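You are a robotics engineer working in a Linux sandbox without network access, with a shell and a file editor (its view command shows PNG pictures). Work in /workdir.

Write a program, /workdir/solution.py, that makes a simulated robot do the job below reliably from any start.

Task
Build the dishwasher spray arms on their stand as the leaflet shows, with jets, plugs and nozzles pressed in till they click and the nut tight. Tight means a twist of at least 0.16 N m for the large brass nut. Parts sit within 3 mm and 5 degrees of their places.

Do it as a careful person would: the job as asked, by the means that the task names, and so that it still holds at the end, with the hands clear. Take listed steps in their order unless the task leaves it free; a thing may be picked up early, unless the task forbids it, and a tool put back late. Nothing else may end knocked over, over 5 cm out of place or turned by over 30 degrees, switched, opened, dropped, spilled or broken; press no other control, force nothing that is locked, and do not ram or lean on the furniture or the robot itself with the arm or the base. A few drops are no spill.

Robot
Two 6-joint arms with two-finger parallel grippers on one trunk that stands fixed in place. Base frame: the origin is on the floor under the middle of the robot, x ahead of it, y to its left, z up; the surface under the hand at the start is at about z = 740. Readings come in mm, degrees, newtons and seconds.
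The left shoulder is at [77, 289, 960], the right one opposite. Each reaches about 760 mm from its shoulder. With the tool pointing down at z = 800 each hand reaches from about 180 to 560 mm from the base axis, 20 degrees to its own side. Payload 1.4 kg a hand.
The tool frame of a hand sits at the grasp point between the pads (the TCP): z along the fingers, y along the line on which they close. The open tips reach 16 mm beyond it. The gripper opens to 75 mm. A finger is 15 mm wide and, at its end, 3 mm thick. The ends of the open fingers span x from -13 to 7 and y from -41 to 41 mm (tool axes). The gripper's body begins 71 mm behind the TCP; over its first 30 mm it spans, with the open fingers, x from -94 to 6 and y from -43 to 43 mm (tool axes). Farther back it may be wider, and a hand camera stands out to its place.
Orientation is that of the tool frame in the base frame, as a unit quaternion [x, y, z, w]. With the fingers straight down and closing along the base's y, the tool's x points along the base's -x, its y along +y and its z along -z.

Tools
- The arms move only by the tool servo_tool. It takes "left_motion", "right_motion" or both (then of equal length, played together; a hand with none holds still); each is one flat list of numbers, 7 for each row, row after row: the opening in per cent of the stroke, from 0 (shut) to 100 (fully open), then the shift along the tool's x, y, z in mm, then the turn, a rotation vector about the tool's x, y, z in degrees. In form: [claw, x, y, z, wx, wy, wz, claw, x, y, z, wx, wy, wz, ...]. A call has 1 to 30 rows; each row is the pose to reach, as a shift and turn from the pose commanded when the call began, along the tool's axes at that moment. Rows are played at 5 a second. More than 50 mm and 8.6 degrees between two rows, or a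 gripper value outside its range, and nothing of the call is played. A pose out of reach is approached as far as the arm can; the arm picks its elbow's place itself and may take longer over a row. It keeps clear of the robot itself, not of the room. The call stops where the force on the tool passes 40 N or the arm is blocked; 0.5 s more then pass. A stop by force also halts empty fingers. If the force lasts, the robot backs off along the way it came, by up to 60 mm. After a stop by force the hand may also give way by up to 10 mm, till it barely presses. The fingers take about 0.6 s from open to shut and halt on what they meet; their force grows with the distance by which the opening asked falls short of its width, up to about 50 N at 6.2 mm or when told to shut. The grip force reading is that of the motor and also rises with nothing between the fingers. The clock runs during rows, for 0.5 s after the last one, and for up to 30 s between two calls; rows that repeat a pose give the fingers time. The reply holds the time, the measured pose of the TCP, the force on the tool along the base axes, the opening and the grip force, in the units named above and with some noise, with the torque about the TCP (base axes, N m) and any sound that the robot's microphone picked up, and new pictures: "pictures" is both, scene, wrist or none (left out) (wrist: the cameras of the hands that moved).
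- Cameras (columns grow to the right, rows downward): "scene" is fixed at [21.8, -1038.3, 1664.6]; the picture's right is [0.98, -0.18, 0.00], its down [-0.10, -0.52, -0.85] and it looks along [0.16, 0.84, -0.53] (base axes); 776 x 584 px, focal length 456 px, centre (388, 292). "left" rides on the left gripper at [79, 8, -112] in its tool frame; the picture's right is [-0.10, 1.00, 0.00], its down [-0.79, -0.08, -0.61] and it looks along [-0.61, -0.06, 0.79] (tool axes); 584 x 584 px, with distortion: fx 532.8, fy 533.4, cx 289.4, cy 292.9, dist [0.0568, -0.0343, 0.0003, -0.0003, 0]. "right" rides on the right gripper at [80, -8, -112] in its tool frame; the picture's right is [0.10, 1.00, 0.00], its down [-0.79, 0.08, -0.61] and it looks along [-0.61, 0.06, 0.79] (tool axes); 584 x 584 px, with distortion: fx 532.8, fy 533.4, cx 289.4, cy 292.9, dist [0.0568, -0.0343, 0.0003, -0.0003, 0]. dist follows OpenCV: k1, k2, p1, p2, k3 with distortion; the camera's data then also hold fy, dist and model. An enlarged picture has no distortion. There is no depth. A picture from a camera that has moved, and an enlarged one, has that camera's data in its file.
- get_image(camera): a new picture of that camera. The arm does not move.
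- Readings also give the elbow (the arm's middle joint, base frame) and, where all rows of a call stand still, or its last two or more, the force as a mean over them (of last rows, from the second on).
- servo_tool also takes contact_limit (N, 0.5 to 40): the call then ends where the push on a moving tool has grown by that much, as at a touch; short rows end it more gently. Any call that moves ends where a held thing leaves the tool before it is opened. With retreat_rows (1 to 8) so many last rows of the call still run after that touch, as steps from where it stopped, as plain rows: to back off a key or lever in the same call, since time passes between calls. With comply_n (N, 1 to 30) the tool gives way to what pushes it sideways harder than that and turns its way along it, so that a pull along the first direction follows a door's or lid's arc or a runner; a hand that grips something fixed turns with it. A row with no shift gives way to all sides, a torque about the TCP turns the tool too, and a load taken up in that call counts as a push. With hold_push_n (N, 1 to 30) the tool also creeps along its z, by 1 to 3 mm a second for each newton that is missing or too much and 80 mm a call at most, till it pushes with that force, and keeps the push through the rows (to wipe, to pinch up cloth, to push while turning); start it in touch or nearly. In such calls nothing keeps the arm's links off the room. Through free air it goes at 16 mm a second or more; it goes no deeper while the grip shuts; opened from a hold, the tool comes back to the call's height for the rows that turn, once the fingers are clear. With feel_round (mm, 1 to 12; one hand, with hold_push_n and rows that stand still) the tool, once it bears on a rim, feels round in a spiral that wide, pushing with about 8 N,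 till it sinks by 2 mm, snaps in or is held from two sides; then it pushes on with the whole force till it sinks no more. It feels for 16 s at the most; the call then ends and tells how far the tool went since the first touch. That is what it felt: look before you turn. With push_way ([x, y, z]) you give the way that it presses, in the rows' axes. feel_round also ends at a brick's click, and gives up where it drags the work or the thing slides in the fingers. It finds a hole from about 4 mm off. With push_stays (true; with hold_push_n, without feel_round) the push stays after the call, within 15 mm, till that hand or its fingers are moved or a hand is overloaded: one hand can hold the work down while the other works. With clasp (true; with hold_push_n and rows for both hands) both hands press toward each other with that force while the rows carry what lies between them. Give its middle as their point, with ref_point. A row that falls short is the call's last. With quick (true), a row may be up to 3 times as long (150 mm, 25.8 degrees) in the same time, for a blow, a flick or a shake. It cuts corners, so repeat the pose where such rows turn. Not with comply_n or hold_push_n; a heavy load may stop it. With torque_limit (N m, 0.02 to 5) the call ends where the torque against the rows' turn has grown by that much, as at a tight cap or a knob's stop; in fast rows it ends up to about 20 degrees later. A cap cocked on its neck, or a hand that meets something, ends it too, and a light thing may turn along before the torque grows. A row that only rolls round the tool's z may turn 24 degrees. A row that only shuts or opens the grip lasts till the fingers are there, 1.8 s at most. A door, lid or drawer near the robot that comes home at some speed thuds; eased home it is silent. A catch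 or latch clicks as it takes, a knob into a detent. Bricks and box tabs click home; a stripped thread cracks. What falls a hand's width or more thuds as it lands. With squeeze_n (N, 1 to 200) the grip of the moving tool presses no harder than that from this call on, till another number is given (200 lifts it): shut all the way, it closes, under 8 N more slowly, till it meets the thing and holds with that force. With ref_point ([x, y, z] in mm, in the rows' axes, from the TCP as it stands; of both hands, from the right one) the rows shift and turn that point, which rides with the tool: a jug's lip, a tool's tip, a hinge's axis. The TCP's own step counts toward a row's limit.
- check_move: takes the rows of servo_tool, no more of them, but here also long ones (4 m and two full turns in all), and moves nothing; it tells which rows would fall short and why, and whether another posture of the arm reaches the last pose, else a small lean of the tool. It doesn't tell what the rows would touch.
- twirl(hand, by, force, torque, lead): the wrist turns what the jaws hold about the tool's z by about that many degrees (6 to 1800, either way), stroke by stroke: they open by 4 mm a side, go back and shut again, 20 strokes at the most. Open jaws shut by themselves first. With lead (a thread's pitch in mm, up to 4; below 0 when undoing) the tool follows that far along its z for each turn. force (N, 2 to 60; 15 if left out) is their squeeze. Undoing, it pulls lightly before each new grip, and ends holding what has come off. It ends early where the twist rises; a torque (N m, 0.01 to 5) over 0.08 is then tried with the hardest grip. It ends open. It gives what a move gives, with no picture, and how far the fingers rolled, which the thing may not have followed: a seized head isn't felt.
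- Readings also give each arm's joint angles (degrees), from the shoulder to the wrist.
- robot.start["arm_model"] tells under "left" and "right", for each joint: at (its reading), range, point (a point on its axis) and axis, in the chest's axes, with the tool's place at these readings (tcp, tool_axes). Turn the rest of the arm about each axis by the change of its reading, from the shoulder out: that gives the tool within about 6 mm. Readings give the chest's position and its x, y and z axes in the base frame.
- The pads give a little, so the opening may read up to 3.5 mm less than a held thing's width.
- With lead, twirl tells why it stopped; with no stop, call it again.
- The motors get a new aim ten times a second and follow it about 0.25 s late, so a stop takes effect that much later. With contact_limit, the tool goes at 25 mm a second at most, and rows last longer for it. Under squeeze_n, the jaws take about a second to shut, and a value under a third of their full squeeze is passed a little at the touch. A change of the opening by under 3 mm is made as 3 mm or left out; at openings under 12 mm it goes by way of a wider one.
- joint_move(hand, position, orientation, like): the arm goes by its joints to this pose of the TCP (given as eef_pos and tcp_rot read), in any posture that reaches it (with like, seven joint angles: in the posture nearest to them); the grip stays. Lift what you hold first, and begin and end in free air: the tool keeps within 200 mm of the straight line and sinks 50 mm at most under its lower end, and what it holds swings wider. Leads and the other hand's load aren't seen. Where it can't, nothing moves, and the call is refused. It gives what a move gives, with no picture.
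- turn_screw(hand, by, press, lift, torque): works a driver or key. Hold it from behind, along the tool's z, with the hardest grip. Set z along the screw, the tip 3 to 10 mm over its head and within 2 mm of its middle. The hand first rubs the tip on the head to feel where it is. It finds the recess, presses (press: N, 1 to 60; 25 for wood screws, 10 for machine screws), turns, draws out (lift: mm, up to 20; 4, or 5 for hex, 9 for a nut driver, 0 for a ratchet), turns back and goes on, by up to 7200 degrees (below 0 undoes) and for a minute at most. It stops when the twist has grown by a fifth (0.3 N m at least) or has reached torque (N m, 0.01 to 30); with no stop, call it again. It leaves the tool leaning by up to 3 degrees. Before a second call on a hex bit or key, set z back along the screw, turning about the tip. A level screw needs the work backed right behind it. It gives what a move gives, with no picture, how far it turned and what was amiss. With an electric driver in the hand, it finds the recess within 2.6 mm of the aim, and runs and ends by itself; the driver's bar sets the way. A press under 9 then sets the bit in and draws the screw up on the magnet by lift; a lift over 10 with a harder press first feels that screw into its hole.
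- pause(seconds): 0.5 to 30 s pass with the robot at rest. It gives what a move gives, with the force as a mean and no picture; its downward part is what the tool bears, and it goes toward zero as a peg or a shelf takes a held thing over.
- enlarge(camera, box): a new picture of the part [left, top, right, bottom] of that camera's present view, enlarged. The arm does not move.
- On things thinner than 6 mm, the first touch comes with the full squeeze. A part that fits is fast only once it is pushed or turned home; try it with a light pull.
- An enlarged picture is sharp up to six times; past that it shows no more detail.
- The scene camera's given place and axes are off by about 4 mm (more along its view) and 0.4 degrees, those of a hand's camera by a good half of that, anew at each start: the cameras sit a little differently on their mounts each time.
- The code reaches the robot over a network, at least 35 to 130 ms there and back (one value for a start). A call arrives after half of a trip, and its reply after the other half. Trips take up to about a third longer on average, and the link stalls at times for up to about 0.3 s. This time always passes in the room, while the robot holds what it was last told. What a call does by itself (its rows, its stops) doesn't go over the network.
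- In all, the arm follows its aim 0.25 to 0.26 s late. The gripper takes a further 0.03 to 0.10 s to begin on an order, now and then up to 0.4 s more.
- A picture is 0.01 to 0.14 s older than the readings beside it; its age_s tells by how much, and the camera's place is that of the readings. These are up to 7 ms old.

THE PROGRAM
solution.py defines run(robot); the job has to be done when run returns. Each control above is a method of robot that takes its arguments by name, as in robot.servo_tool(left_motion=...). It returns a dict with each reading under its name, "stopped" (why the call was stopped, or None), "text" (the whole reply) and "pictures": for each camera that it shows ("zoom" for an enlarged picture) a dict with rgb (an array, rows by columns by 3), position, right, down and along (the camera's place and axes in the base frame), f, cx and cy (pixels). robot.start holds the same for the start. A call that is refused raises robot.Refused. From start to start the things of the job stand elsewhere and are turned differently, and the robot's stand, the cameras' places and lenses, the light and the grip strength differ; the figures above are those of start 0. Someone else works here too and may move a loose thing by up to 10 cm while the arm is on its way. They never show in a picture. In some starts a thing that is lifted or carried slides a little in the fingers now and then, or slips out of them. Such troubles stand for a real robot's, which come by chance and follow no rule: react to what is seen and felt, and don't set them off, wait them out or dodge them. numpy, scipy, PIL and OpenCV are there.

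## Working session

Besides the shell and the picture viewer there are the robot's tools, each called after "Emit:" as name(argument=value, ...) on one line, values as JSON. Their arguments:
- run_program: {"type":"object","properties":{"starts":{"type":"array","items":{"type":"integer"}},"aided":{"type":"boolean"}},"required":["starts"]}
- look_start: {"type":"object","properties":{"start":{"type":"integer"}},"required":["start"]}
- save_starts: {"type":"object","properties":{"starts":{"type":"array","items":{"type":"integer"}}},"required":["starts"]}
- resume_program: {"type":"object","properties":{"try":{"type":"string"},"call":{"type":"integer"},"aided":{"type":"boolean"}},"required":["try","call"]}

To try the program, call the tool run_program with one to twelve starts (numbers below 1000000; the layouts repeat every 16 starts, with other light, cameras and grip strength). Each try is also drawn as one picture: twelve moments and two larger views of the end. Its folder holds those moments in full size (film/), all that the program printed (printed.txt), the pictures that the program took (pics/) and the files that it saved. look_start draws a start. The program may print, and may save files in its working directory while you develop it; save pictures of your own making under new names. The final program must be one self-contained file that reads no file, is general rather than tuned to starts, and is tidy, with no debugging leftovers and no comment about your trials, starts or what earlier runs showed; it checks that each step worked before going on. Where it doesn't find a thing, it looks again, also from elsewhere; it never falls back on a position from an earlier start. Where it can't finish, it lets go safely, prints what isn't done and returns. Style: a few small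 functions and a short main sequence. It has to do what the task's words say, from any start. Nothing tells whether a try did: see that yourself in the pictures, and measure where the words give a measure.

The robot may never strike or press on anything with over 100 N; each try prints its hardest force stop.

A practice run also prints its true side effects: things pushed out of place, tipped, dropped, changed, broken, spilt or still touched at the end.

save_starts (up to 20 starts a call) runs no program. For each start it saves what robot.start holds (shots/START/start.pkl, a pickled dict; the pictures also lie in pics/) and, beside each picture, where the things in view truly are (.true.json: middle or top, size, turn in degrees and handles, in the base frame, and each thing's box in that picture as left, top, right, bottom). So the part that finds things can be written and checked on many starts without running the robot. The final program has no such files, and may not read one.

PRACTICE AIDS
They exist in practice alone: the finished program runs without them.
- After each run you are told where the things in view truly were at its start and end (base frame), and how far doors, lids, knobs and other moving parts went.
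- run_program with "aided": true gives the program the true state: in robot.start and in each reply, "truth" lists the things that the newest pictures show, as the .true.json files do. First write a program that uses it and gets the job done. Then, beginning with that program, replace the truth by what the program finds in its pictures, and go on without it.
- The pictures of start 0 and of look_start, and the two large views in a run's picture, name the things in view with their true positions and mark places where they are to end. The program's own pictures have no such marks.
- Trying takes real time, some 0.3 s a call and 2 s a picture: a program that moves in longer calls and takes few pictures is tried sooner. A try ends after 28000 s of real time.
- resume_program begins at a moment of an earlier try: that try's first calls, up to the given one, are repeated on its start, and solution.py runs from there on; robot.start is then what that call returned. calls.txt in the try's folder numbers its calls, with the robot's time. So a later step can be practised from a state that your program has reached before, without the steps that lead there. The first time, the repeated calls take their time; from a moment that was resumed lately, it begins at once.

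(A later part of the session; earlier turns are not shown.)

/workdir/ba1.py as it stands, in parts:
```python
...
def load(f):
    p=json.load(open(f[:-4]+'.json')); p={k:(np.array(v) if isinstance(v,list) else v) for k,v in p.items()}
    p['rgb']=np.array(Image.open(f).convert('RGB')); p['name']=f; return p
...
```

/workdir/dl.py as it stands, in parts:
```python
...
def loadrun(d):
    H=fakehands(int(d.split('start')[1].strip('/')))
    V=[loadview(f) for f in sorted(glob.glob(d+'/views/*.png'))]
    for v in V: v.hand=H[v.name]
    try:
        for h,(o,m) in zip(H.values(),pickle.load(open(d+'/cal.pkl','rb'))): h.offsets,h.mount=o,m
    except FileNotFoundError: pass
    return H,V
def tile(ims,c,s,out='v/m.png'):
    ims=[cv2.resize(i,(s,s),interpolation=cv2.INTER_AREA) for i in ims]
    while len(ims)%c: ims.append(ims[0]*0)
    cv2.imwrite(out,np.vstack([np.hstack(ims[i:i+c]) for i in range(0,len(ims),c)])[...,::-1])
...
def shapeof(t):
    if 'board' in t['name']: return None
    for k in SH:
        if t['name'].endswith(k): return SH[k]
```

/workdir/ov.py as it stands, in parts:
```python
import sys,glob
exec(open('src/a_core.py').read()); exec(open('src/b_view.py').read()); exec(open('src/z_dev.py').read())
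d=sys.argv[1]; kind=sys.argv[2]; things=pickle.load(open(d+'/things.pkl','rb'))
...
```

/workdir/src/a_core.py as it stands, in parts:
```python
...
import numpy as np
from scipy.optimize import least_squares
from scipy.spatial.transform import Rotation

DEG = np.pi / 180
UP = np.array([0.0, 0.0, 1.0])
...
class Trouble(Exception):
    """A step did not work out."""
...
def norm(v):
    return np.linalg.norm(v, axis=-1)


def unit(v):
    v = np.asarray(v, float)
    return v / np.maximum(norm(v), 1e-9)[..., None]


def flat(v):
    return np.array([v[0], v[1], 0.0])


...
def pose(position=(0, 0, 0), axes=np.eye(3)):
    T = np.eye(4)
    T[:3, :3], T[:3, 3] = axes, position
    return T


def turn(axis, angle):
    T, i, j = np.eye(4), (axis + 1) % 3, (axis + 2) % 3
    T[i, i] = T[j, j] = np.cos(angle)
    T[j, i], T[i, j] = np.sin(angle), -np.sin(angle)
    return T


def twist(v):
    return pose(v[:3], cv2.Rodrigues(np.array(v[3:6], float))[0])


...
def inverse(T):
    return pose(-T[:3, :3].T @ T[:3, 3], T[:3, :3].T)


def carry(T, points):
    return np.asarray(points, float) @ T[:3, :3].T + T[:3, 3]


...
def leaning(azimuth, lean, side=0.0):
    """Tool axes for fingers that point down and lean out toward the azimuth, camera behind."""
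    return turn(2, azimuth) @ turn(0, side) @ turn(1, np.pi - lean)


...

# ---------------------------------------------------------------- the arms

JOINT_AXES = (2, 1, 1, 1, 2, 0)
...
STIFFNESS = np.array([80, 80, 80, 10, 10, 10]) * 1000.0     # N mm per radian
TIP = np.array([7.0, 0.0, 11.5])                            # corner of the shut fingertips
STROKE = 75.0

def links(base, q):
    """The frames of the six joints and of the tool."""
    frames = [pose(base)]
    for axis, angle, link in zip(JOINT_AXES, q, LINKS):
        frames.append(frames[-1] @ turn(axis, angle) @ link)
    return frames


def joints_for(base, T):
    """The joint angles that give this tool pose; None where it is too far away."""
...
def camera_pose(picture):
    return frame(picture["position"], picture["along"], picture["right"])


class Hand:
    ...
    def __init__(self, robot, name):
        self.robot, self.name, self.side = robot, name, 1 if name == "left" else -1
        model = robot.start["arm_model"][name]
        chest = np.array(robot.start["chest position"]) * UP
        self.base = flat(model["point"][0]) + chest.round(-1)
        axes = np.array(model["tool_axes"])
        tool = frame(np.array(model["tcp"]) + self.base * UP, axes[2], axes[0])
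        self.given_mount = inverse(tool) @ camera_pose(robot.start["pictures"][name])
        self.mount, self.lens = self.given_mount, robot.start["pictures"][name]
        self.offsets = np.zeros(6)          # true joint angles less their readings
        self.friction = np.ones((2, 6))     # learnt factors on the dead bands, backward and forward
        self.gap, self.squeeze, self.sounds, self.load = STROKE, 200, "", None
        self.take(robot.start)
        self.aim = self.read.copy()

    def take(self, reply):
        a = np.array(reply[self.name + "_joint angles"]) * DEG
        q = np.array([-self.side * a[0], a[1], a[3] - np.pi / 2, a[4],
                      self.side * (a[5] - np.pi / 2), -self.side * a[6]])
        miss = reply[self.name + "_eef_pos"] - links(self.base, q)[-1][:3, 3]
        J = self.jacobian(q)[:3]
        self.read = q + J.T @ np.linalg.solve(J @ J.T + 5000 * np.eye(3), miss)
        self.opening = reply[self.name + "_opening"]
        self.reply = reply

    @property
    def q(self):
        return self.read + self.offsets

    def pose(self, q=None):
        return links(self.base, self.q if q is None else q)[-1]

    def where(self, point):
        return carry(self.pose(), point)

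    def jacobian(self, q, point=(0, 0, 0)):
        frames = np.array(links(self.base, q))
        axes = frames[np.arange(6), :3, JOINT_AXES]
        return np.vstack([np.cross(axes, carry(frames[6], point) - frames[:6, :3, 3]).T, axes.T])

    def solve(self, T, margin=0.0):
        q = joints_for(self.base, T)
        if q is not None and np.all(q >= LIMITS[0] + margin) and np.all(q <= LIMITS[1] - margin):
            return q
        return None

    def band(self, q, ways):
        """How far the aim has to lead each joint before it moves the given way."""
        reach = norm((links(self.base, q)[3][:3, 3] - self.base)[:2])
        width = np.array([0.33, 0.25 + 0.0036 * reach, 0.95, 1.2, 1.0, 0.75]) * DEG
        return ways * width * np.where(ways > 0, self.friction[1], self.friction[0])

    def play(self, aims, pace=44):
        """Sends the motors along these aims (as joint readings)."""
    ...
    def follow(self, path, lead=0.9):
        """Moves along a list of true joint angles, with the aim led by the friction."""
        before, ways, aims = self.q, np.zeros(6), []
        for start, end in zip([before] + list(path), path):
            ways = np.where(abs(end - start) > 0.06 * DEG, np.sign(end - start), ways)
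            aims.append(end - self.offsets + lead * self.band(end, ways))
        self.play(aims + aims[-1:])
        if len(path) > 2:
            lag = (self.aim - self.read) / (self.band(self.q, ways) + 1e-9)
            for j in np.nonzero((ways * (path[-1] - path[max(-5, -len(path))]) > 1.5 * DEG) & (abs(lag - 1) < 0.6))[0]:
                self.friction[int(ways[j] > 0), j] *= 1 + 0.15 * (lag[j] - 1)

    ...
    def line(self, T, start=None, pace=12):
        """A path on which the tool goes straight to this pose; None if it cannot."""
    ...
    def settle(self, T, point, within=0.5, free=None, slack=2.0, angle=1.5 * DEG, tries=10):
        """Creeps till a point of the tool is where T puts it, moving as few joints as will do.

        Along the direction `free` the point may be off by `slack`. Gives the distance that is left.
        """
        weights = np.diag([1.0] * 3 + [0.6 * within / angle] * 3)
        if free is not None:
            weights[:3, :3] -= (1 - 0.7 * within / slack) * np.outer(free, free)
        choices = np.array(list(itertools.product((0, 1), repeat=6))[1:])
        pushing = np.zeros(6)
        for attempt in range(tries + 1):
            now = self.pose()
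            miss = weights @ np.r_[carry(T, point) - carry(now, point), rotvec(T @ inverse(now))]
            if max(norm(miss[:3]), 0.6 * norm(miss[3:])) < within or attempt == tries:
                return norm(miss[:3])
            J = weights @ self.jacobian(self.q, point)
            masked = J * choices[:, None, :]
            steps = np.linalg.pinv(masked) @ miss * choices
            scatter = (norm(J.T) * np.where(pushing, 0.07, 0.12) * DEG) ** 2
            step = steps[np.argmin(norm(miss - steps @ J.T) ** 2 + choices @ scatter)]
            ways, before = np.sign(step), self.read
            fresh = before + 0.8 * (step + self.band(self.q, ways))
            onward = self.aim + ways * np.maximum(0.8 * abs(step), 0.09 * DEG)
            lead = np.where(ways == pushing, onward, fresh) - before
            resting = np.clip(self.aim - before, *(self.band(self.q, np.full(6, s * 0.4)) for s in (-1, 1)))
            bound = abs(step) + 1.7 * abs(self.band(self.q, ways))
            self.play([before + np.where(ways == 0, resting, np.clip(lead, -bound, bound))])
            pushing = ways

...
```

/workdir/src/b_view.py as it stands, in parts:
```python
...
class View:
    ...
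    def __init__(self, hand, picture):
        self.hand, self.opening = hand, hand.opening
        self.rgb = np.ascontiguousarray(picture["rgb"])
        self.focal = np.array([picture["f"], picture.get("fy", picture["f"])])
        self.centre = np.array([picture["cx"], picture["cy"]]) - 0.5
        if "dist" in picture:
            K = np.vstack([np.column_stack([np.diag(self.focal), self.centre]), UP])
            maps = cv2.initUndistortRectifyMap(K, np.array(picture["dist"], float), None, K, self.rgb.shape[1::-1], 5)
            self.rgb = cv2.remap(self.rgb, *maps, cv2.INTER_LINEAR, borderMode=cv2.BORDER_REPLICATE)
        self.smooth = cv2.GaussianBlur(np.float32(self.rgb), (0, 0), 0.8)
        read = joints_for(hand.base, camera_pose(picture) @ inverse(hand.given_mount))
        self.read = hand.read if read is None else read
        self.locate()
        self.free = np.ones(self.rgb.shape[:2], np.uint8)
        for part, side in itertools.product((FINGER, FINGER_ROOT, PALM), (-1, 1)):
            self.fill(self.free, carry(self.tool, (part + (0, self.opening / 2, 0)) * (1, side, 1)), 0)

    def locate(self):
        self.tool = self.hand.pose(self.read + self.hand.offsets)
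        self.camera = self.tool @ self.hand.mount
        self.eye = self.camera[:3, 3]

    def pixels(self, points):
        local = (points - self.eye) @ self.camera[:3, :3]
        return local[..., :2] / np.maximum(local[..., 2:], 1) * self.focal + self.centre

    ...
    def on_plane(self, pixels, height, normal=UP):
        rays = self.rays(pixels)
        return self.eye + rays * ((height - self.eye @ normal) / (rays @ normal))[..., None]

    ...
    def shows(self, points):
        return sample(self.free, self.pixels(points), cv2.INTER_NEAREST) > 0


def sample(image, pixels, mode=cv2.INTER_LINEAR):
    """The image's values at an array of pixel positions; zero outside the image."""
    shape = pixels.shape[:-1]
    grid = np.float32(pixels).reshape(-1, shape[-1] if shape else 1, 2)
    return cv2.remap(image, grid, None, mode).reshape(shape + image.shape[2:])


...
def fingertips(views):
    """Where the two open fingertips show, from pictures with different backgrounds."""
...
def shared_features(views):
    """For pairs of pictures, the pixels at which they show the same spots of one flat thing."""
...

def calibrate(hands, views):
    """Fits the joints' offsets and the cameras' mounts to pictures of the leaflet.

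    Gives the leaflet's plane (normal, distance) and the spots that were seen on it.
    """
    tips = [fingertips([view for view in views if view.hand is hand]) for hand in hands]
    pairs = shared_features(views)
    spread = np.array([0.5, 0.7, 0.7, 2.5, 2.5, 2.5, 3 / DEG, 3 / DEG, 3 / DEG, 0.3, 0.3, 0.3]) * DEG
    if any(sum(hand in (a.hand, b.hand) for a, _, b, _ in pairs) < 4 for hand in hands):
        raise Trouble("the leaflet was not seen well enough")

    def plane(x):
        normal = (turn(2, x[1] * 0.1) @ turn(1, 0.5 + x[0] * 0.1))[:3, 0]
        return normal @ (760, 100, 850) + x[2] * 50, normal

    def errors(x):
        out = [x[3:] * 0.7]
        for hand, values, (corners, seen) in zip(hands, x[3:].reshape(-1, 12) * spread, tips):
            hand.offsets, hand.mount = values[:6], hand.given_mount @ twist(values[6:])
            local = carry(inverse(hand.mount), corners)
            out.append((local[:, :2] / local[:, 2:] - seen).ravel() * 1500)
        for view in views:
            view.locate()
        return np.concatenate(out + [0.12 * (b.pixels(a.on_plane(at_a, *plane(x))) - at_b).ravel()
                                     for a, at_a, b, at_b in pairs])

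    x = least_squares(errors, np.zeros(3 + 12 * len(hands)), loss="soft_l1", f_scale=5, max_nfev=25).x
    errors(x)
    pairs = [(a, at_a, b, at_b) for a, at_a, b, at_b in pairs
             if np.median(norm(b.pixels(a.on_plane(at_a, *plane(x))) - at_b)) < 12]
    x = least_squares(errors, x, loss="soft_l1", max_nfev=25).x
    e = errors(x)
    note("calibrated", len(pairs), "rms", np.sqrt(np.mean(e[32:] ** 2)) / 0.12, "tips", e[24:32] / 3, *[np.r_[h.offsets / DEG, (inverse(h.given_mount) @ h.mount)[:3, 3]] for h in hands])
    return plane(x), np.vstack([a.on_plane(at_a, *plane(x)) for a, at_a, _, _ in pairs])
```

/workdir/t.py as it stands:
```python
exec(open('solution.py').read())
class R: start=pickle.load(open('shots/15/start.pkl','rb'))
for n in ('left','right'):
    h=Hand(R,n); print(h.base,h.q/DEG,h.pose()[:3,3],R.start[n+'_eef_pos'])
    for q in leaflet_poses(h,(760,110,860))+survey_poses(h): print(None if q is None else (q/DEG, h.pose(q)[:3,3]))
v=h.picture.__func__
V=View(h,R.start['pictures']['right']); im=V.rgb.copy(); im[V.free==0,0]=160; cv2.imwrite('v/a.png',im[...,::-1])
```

```bash
cd /workdir; mkdir -p old; mv an*.py ba*.py e?.py t.py fr.py dv.py devbase.py a.txt b.txt 005_* old/ ; cp -r src old/src_v1
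python - <<'E'
s=open('src/a_core.py').read()
s=s.replace('''TIP = np.array([7.0, 0.0, 11.5])                            # corner of the shut fingertips
''','''SAG = np.array([0, 0.1, 0, 0.39, 0.42, 0.09]) * DEG / 100   # unread bending for each mm of the hand's lever
PLAY = np.array([0.195, 0.085, 0.035, 0.14, 0.19, 0.09]) * DEG
TIP = np.array([7.0, 0.0, 13.7])                            # corner of the shut fingertips
''')
s=s.replace('''        self.base = flat(model["point"][0]) + chest.round(-1)
''','''        self.origin = self.base = flat(model["point"][0]) + chest.round(-1)
''')
s=s.replace('''        self.friction = np.ones((2, 6)) ''','''        self.slack = np.zeros(6)            # where each joint lies in its play, from -1 to 1
        self.friction = np.ones((2, 6)) ''')
s=s.replace('''        self.take(robot.start)
        self.aim''','''        self.read = None
        self.take(robot.start)
        self.aim''')
s=s.replace('''        miss = reply[self.name + "_eef_pos"] - links(self.base, q)[-1][:3, 3]
        J = self.jacobian(q)[:3]
        self.read = q + J.T @ np.linalg.solve(J @ J.T + 5000 * np.eye(3), miss)
        self.opening = reply[self.name + "_opening"]
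        self.reply = reply

    @property
    def q(self):
        return self.read + self.offsets
''','''        miss = reply[self.name + "_eef_pos"] - links(self.origin, q)[-1][:3, 3]
        J = self.jacobian(q)[:3]
        read = q + J.T @ np.linalg.solve(J @ J.T + 5000 * np.eye(3), miss)
        if self.read is not None:
            self.slack = np.clip(self.slack - (read - self.read) / PLAY, -1, 1)
        self.read, self.opening, self.reply = read, reply[self.name + "_opening"], reply

    def bend(self, read, slack):
        """What the hand's weight and the gears' play add to the joints' readings."""
        levers = -self.jacobian(read, (-35, 0, -105))[2]
        loaded = np.tanh(levers / 23) * (0, 0, 0, 0.8, 0.8, 0.8)
        return SAG * levers + PLAY * (loaded + (1 - abs(loaded)) * slack)

    @property
    def q(self):
        return self.read + self.offsets + self.bend(self.read, self.slack)
''')
s=s.replace('''        before, ways, aims = self.q, np.zeros(6), []
        for start, end in zip([before] + list(path), path):
            ways = np.where(abs(end - start) > 0.06 * DEG, np.sign(end - start), ways)
            aims.append(end - self.offsets + lead * self.band(end, ways))
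        self.play(aims + aims[-1:])
        if len(path) > 2:
''','''        before, slack, ways, aims = self.q, self.slack, np.zeros(6), []
        for start, end in zip([before] + list(path), path):
            ways = np.where(abs(end - start) > 0.06 * DEG, np.sign(end - start), ways)
            slack = np.clip(slack - (end - start) / (0.2 * DEG), -1, 1)
            aims.append(end - self.offsets - self.bend(end - self.offsets, slack) + lead * self.band(end, ways))
        self.play(aims + aims[-1:])
        self.slack = np.where(np.ptp([before, *path], axis=0) > 1.5 * DEG, slack, self.slack)
        if len(path) > 2:
''')
s=s.replace('''            ways, before = np.sign(step), self.read
''','''            ways, before = np.sign(step), self.read
            step += self.bend(before, self.slack) - self.bend(before, np.where(ways, -ways, self.slack))
''')
open('src/a_core.py','w').write(s)

s=open('src/b_view.py').read()
s=s.replace('''        read = joints_for(hand.base, camera_pose(picture) @ inverse(hand.given_mount))
        self.read = hand.read if read is None else read
''','''        read = joints_for(hand.origin, camera_pose(picture) @ inverse(hand.given_mount))
        hand.read = hand.read if read is None else read
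        self.read = hand.read + hand.bend(hand.read, hand.slack)
''')
i=s.index('def calibrate'); 
s=s[:i]+'''def calibrate(hands, views):
    """Fits the joints' offsets and the cameras' mounts to pictures of the leaflet.

    Gives the leaflet's plane (distance, normal) and the spots that were seen on it.
    """
    tips = [fingertips([view for view in views if view.hand is hand]) for hand in hands]
    pairs = shared_features(views)
    if any(sum(hand in (a.hand, b.hand) for a, _, b, _ in pairs) < 4 for hand in hands):
        raise Trouble("the leaflet was not seen well enough")
    spread = np.r_[np.array([0.3, 0.3, 0.45, 2.8, 1.3, 2.3]) * DEG, 1.3, 1.8, 2.8, np.array([0.17, 0.12, 0.1]) * DEG, 1, 2, 1]
    middles = [joints_for(hand.origin, pose((430, 220 * hand.side, 800)) @ leaning(0, 0)) for hand in hands]

    def plane(x):
        normal = (turn(2, x[1] * 0.1) @ turn(1, 0.5 + x[0] * 0.1))[:3, 0]
        return normal @ (760, 100, 850) + x[2] * 50, normal

    def errors(x):
        out = [x[3:]]
        for hand, values, q, (corners, seen) in zip(hands, x[3:].reshape(-1, 15) * spread, middles, tips):
            hand.offsets, hand.mount = values[:6], hand.given_mount @ twist(values[6:12])
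            drift = hand.pose(q + hand.offsets + hand.bend(q, 0)) - hand.pose(q)
            hand.base = hand.origin - drift[:3, 3] + (1, 0, 1) + values[12:]
            local = carry(inverse(hand.mount), corners)
            out.append((local[:, :2] / local[:, 2:] - seen).ravel() * 800)
        for view in views:
            view.locate()
        weight = np.sqrt(2.5 / len(pairs))
        return np.concatenate(out + [weight * (b.pixels(a.on_plane(at_a, *plane(x))) - at_b).ravel()
                                     for a, at_a, b, at_b in pairs])

    x = solve_squares(errors, np.zeros(3 + 15 * len(hands)), 10)
    pairs = [(a, at_a, b, at_b) for a, at_a, b, at_b in pairs
             if np.median(norm(b.pixels(a.on_plane(at_a, *plane(x))) - at_b)) < 12]
    x = solve_squares(errors, x, 2)
    return plane(x), np.vstack([a.on_plane(at_a, *plane(x)) for a, at_a, _, _ in pairs])
'''
open('src/b_view.py','w').write(s)
s=open('src/a_core.py').read()
s=s.replace("from scipy.optimize import least_squares\n","")
s=s.replace('''# ---------------------------------------------------------------- the arms
''','''def solve_squares(errors, x, outlier, rounds=5):
    """Least squares that give little weight to errors beyond `outlier`."""
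    for _ in range(rounds):
        now = errors(x)
        weights = (1 + (now / outlier) ** 2) ** -0.5
        J = np.array([errors(x + nudge) - now for nudge in np.eye(len(x)) * 1e-4]).T / 1e-4
        x = x - np.linalg.lstsq(J * weights[:, None], now * weights, rcond=None)[0]
    errors(x)
    return x


# ---------------------------------------------------------------- the arms
''')
open('src/a_core.py','w').write(s)
E
cat > an16.py <<'E'
exec(open('dl.py').read())
def recal(d):
    H,V=loadrun(d)
    for h in H.values(): h.offsets=np.zeros(6); h.mount=h.given_mount
    prev=None
    for v in V:
        r=v.read.copy(); sl=np.zeros(6) if prev is None or prev[0] is not v.hand else -np.tanh((r-prev[1])/(.5*DEG))
        prev=(v.hand,r); v.read=r+v.hand.bend(r,sl); v.locate()
    t=time.time()
    pl,spots=calibrate(list(H.values()),[v for v in V if v.tag=='leaf'])
    for v in V: v.locate()
    return H,V,pl,spots,time.time()-t
if __name__=='__main__':
  for d in sorted(glob.glob('runs/008_*'))+sorted(glob.glob('runs/007_*')):
    H,V,pl,spots,t=recal(d)
    pickle.dump(([(h.offsets,h.mount,h.base) for h in H.values()],[v.read for v in V],pl,spots),open(d+'/cal2.pkl','wb'))
    if '008' in d:
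        obs=pickle.load(open(d+'/obs.pkl','rb'))[0]
        e=np.array([V[k].on_plane(np.array(p),X[2])-X for k,X,p in obs])
        print(d,'%.1fs'%t,np.median(e,0),np.percentile(norm(e),[50,90]),pl[1])
    else: print(d,sorted(set(v.tag if isinstance(v.tag,str) else v.tag['name'] for v in V)))
E
python an16.py
```

```text
Traceback (most recent call last):
  File "/workdir/an16.py", line 19, in <module>
    e=np.array([V[k].on_plane(np.array(p),X[2])-X for k,X,p in obs])
                                                      ^^^^^
ValueError: too many values to unpack (expected 3)
```

```bash
cd /workdir; sed -i 's/for k,X,p in obs/for k,X,p,*_ in obs/' an16.py; python an16.py
```

```text
runs/008_start1 13.3s [0.78 0.01 0.  ] [1.4  2.58] [ 0.86 -0.04 -0.51]
runs/008_start11 11.5s [-1.06 -0.97  0.  ] [1.77 7.36] [ 0.86  0.03 -0.52]
runs/008_start12 8.6s [0.03 2.83 0.  ] [3.2  4.55] [ 0.86  0.01 -0.51]
runs/008_start2 9.9s [-1.58 -0.84  0.  ] [2.14 3.68] [ 0.86  0.01 -0.51]
runs/008_start4 11.8s [-0.66 -1.71  0.  ] [3.13 4.7 ] [ 0.86 -0.01 -0.51]
runs/008_start5 14.5s [1.13 2.   0.  ] [2.57 4.61] [ 0.86 -0.   -0.51]
runs/008_start6 11.5s [-0.64  1.72  0.  ] [2.42 4.11] [ 0.86  0.04 -0.51]
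runs/008_start9 9.1s [ 0.27 -1.86  0.  ] [2.38 3.38] [ 0.86 -0.04 -0.51]
runs/007_start0 ['blue wash jet', 'green rinse arm', 'leaf', 'orange spacer', 'red end plug', 'spray arm stand', 'steel wash arm', 'survey', 'white bearing ring']
runs/007_start3 ['blue wash jet', 'green rinse arm', 'label feeder', 'large brass nut', 'leaf', 'orange spacer', 'red end plug', 'spray arm stand', 'steel wash arm', 'survey', 'white bearing ring', 'yellow rinse nozzle']
```

```bash
cd /workdir; cat >> dl.py <<'E'
def loadcal(d):
    H,V=loadrun(d); hs,reads,pl,spots=pickle.load(open(d+'/cal2.pkl','rb'))
    for h,(o,m,b) in zip(H.values(),hs): h.offsets,h.mount,h.base=o,m,b
    for v,r in zip(V,reads): v.read=r; v.locate()
    return H,V,pickle.load(open(d+'/things.pkl','rb'))
def tagof(v): return v.tag if isinstance(v.tag,str) else v.tag['name']
E
cat > t.py <<'E'
exec(open('dl.py').read())
ims=[]
for n in (0,3):
    H,V,th=loadcal('runs/007_start%d'%n)
    for i,v in enumerate(V):
        if 'stand' in tagof(v) or ' arm' in tagof(v): print(n,i,tagof(v),v.rgb.shape,v.focal); ims.append(v.rgb)
tile(ims,3,520)
E
python t.py
```

```text
0 24 spray arm stand (584, 584, 3) [559.8 559.8]
0 25 spray arm stand (584, 584, 3) [569.7 569.7]
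0 26 steel wash arm (584, 584, 3) [541.9 541.9]
0 27 steel wash arm (584, 584, 3) [541.9 541.9]
0 28 green rinse arm (584, 584, 3) [541.9 541.9]
0 29 green rinse arm (584, 584, 3) [541.9 541.9]
3 24 spray arm stand (584, 584, 3) [598.5 598.5]
3 25 spray arm stand (584, 584, 3) [619.5 619.5]
3 26 steel wash arm (584, 584, 3) [541.9 541.9]
3 27 steel wash arm (584, 584, 3) [541.9 541.9]
3 28 green rinse arm (584, 584, 3) [541.9 541.9]
3 29 green rinse arm (584, 584, 3) [541.9 541.9]
```

View /workdir/v/m.png

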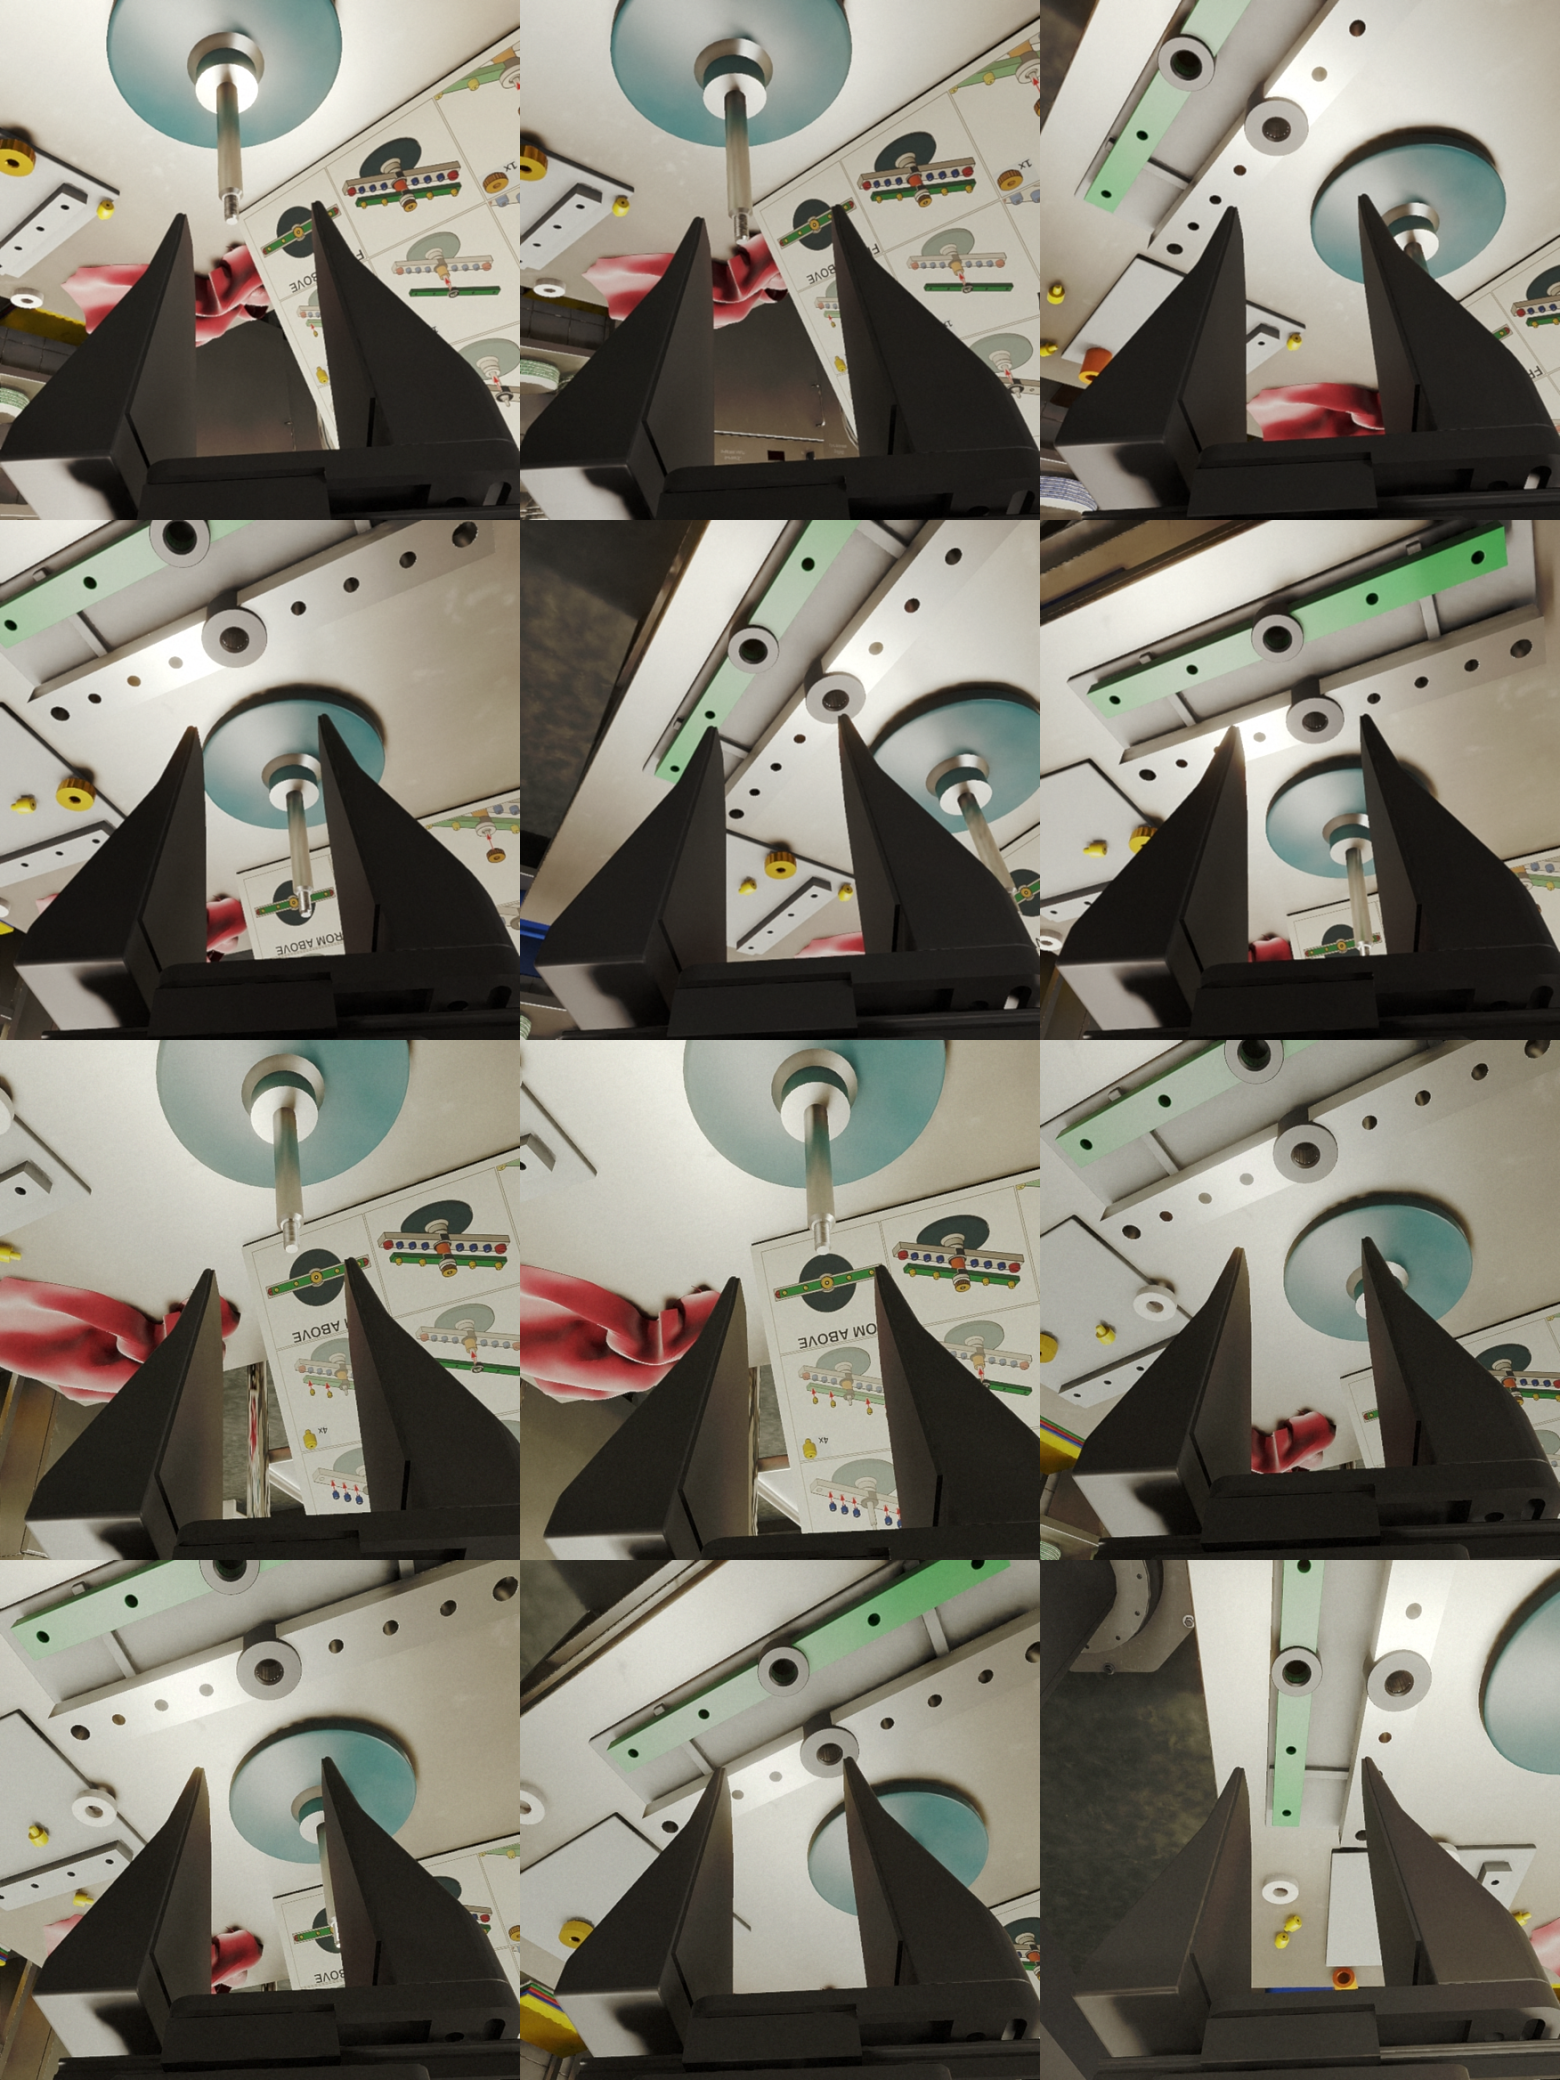

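```bash
cd /workdir; cat > t.py <<'E'
exec(open('dl.py').read())
names=set()
for n in range(16):
    for f in glob.glob('shots/%d/pics/*.true.json'%n):
        import json
        for t in json.load(open(f))['things']:
            if t['centre'][2]>700 and not shapeof(t): names.add((t['name'],n,tuple(t['centre']),tuple(t.get('size',()))))
for x in sorted(names):
    if not re.search('arm|board',x[0]): print(x)
def grid(im,xs,ys,step=10):
    im=im.copy()
    for i,x in enumerate(xs):
        if abs(x%step)<1e-6: cv2.line(im,(i,0),(i,8),(255,0,0),1); cv2.putText(im,'%d'%x,(i-8,20),0,.35,(255,0,0),1)
    for i,y in enumerate(ys):
        if abs(y%step)<1e-6: cv2.line(im,(0,i),(8,i),(255,0,0),1); cv2.putText(im,'%d'%y,(10,i+4),0,.35,(255,0,0),1)
    return im
ims=[]
for n,k in ((0,24),(3,24),(0,27)):
    H,V,th=loadcal('runs/007_start%d'%n); v=V[k]
    c=np.array([t for t in th if 'stand' in t['name']][0]['centre'])*[1,1,0]+[0,0,740]
    s=unit(np.cross(UP,c-v.eye)); xs=np.arange(-40,40,1/6.).round(4); ys=np.arange(160,-10,-1/6.).round(4)
    P=c+xs[None,:,None]*s+ys[:,None,None]*UP
    ims.append(grid(sample(v.rgb,v.pixels(P),cv2.INTER_CUBIC),xs,ys)); print(v.eye-c)
cv2.imwrite('v/m.png',np.hstack(ims)[...,::-1])
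E
python t.py
```

```text
[-149.92  151.1   306.35]
[-178.3    67.26  320.66]
[-274.72   96.65  300.23]
```

View /workdir/v/m.png

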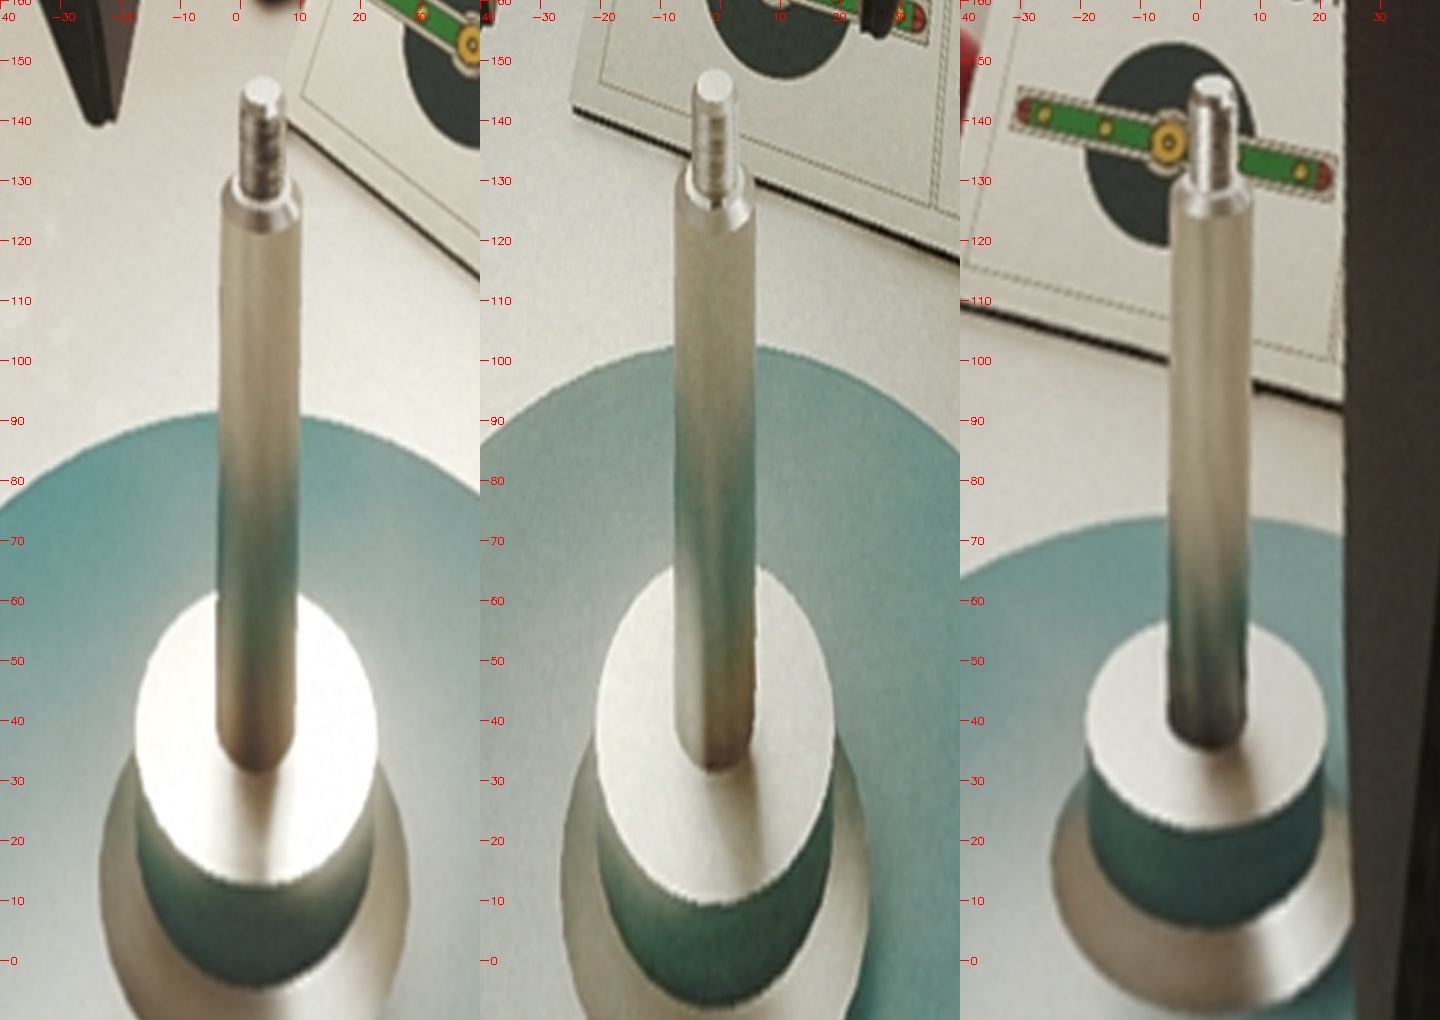

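```bash
cd /workdir; cat >> dl.py <<'E'
def grid(im,xs,ys,step=10):
    im=im.copy()
    for i,x in enumerate(xs):
        if abs(x%step)<1e-6: cv2.line(im,(i,0),(i,8),(255,0,0),1); cv2.putText(im,'%d'%x,(i-8,20),0,.35,(255,0,0),1)
    for i,y in enumerate(ys):
        if abs(y%step)<1e-6: cv2.line(im,(0,i),(8,i),(255,0,0),1); cv2.putText(im,'%d'%y,(10,i+4),0,.35,(255,0,0),1)
    return im
E
cat > t.py <<'E'
exec(open('dl.py').read())
S=set()
for d in glob.glob('runs/00[78]*'):
    for t in pickle.load(open(d+'/things.pkl','rb')):
        if not shapeof(t) and not re.search('arm|board',t['name']) and t['centre'][2]>700: S.add((t['name'],d[-7:],tuple(t['centre']),tuple(t.get('size',()))))
for x in sorted(S): print(x)
def mosaic(V,t,z,xs,ys):
    T=pose(np.r_[t['centre'][:2],z])@turn(2,t['yaw']*DEG); P=carry(T,np.dstack(np.meshgrid(xs,ys)+[np.zeros((len(ys),len(xs)))] if isinstance(np.meshgrid(xs,ys),list) else [*np.meshgrid(xs,ys),np.zeros((len(ys),len(xs)))]))
    A=[]
    for v in V:
        m=v.shows(P)&(((P-v.eye)@v.camera[:3,2])>50)
        if m.mean()>.3: A.append(np.where(m[...,None],sample(v.smooth,v.pixels(P)),np.nan))
    print(t['name'],len(A),t['size']); return np.nan_to_num(np.nanmedian(A,0)).astype(np.uint8)
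H,V,th=loadcal('runs/008_start1'); V=[v for v in V if v.tag=='table']
g=lambda k:[t for t in th if k in t['name']][0]
xs=np.arange(-170,170,.25); rows=[]
for k,z,h in (('steel wash',776,30),('green',770,25),('arm rest',754,60)):
    ys=np.arange(-h,h,.25); rows.append(grid(mosaic(V,g(k),z,xs,ys),xs,ys))
xs=np.arange(-113,113,1/3).round(4)[:680]; ys=np.arange(-110,110,1/3).round(4)
r=np.hstack([grid(mosaic(V,g(k),760,xs,ys),xs,ys) for k in ('jet board','nozzle board')]); r=np.pad(r,((0,0),(0,1360-r.shape[1]),(0,0)))
cv2.imwrite('v/m.png',np.vstack(rows+[r])[...,::-1])
E
python t.py 2>&1 | grep -v Warn
```

```text
('highball glass', '_start2', (1029.0, 53.0, 912.0), (64.0, 64.0, 145.0))
('wine red napkin', '_start0', (743.0, -356.0, 757.0), ())
('wine red napkin', '_start3', (793.0, -156.0, 757.0), ())
steel wash arm 8 [300.0, 40.0, 22.0]
green rinse arm 8 [270.0, 32.0, 16.0]
Traceback (most recent call last):
  File "/workdir/t.py", line 18, in <module>
    ys=np.arange(-h,h,.25); rows.append(grid(mosaic(V,g(k),z,xs,ys),xs,ys))
                                                      ~^^^
  File "/workdir/t.py", line 15, in <lambda>
    g=lambda k:[t for t in th if k in t['name']][0]
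               ~~~~~~~~~~~~~~~~~~~~~~~~~~~~~~~~~^^^
IndexError: list index out of range
```

View /workdir/v/m.png

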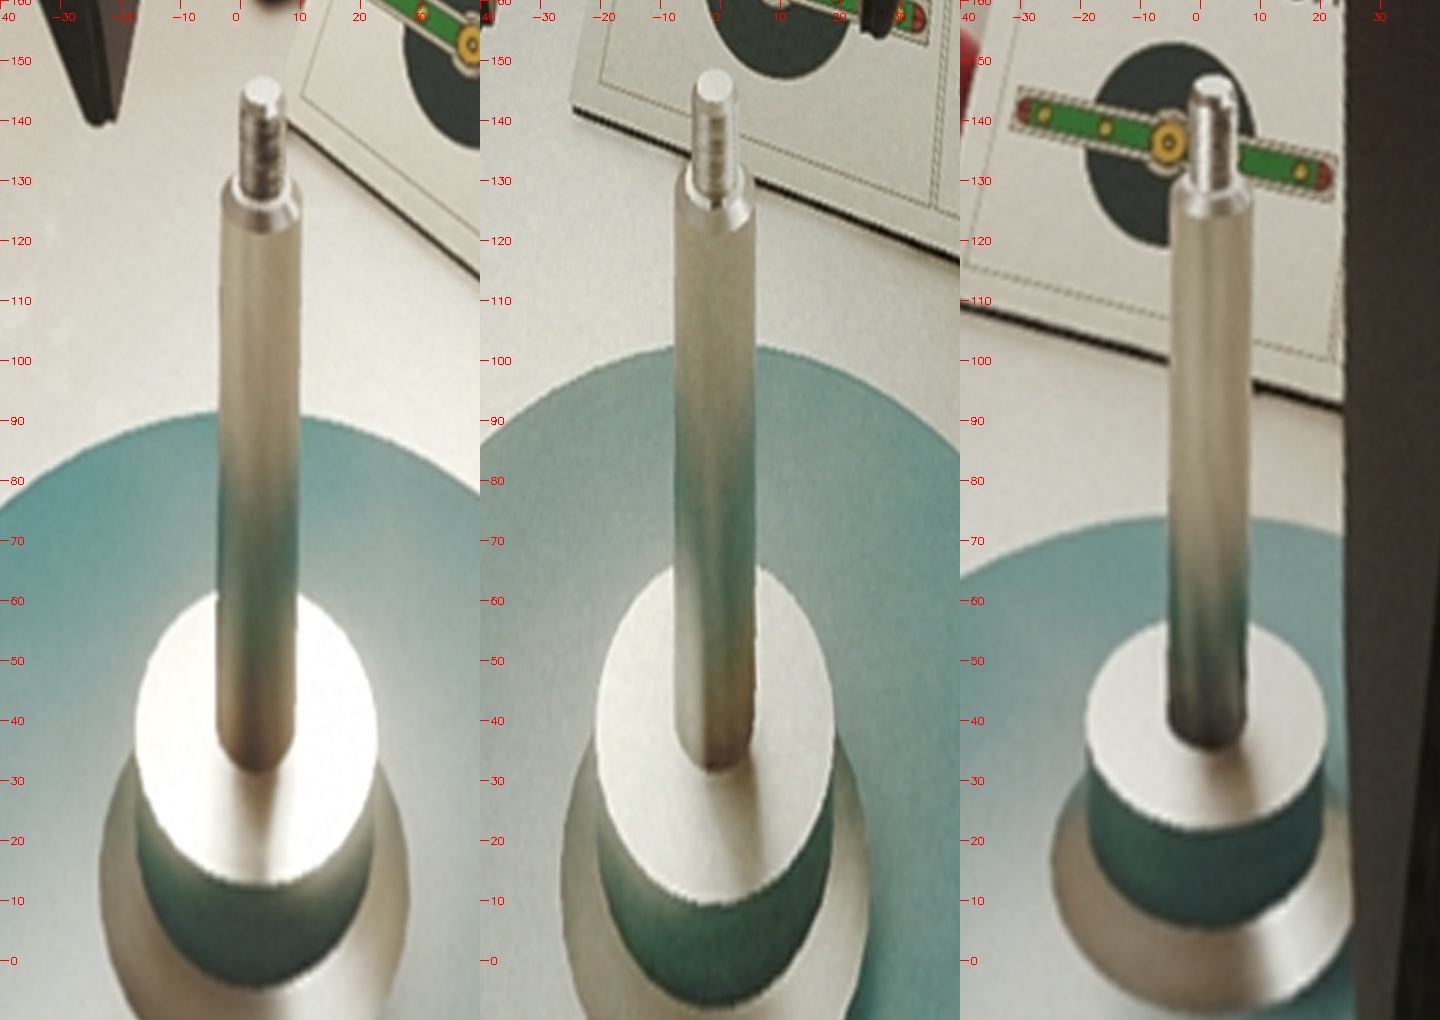

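```bash
cd /workdir; sed -i "s/^g=lambda k:.*/print(set(t['name'] for t in th if not shapeof(t))); g=lambda k:[t for t in th if k in t['name']][0]/; s/('arm rest',754,60)/('rest',754,60)/" t.py; python t.py 2>&1 | grep -v Warn | tail -8; python - <<'E'
import json,glob
for n in range(16):
    S={}
    for f in glob.glob('/workdir/shots/%d/pics/*.true.json'%n):
        for t in json.load(open(f))['things']:
            if 'arm' in t['name'] or 'board' in t['name']: S[t['name']]=(*[int(x) for x in t['centre']],int(t['yaw']))+((t['tilt'],) if t['tilt'] else ())
    print(n,{k.replace(' board','').replace('spray arm ','')[:9]:v for k,v in sorted(S.items())})
E
```

```text
Traceback (most recent call last):
  File "/workdir/t.py", line 18, in <module>
    ys=np.arange(-h,h,.25); rows.append(grid(mosaic(V,g(k),z,xs,ys),xs,ys))
                                                      ~^^^
  File "/workdir/t.py", line 15, in <lambda>
    print(set(t['name'] for t in th if not shapeof(t))); g=lambda k:[t for t in th if k in t['name']][0]
                                                                    ~~~~~~~~~~~~~~~~~~~~~~~~~~~~~~~~~^^^
IndexError: list index out of range
0 {'arm rest': (358, -60, 747, -90), 'green rin': (325, -60, 762, -90), 'stand': (532, -80, 812, 69), 'steel was': (388, -60, 765, -90), 'wash jet': (471, 233, 750, -93)}
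1 {'green rin': (381, 7, 762, -97), 'stand': (594, 60, 812, -97), 'steel was': (443, -1, 765, -97)}
2 {'green rin': (354, 37, 756, 87, 35), 'stand': (590, -3, 812, -66), 'steel was': (443, 25, 765, -92)}
3 {'green rin': (385, 131, 762, -93), 'stand': (590, 118, 812, -79), 'steel was': (448, 128, 765, -93)}
4 {'green rin': (322, -67, 762, -98), 'stand': (526, -27, 812, 171), 'steel was': (386, -49, 765, -94)}
5 {'green rin': (275, -14, 762, -88), 'stand': (490, 1, 812, -71), 'steel was': (338, -12, 765, -88)}
6 {'green rin': (275, 140, 762, -90), 'stand': (456, 159, 812, -91), 'steel was': (338, 140, 765, -90)}
7 {'green rin': (275, -10, 762, -90), 'stand': (484, -54, 812, -163), 'steel was': (338, -10, 765, -90)}
8 {'green rin': (424, 55, 762, -95), 'stand': (657, 105, 812, 7), 'steel was': (486, 49, 765, -95)}
9 {'green rin': (313, -26, 762, -87), 'stand': (527, -66, 812, -86), 'steel was': (386, -63, 765, -85)}
10 {'green rin': (324, 75, 762, -84), 'stand': (531, 53, 812, -77), 'steel was': (386, 82, 765, -84)}
11 {'green rin': (254, -31, 759, -95, 17), 'stand': (474, -70, 812, -97), 'steel was': (338, -60, 765, -90)}
12 {'green rin': (328, -29, 762, -90), 'stand': (528, -74, 812, -21), 'steel was': (391, -29, 765, -90)}
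13 {'green rin': (325, -10, 762, -90), 'stand': (515, 49, 812, -97), 'steel was': (388, -10, 765, -90)}
14 {'green rin': (285, 42, 762, -88), 'stand': (486, 95, 812, 163), 'steel was': (348, 44, 765, -88)}
15 {'green rin': (325, -1, 762, -88), 'stand': (518, -52, 812, -98), 'steel was': (388, 2, 765, -88)}
```

```bash
cd /workdir; cat > t.py <<'E'
exec(open('dl.py').read())
import warnings; warnings.simplefilter('ignore')
def mosaic(V,t,z,xs,ys,least=.3):
    T=pose(np.r_[t['centre'][:2],z])@turn(2,t['yaw']*DEG); P=carry(T,np.dstack([*np.meshgrid(xs,ys),np.zeros((len(ys),len(xs)))]))
    A=[]
    for v in V:
        m=v.shows(P)&(((P-v.eye)@v.camera[:3,2])>50)
        if m.mean()>least: A.append(np.where(m[...,None],sample(v.smooth,v.pixels(P)),np.nan))
    return np.nan_to_num(np.nanmedian(A,0)).astype(np.uint8)
H,V,th=loadcal('runs/008_start1'); V=[v for v in V if v.tag=='table']
g=lambda k:[t for t in th if k in t['name']][0]
xs=np.arange(-170,170,.25); rows=[]
for k,z,h in (('steel wash',775,30),('green',769,25)):
    ys=np.arange(-h,h,.25); rows.append(grid(mosaic(V,g(k),z,xs,ys),xs,ys))
H,V,th=loadcal('runs/007_start0'); V=[v for v in V if v.tag=='survey']; th+=pickle.load(open('shots/0/start.pkl','rb')).get('truth',[])
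ys=np.arange(-60,60,.25); rows.append(grid(mosaic(V,dict(centre=(358,-60),yaw=-90),754,xs,ys,.1),xs,ys))
xs=np.arange(-113,113,1/3).round(4)[:680]; ys=np.arange(-110,110,1/3).round(4)
r=np.hstack([grid(mosaic(V,t,z,xs,ys),xs,ys) for t,z in ((dict(centre=(471,233),yaw=-93),760),(dict(centre=(480,-340),yaw=-90),760))]); r=np.pad(r,((0,0),(0,1360-r.shape[1]),(0,0)))
cv2.imwrite('v/m.png',np.vstack(rows+[r])[...,::-1])
E
python t.py 2>&1 | tail -3
```

```text
(no output)
```

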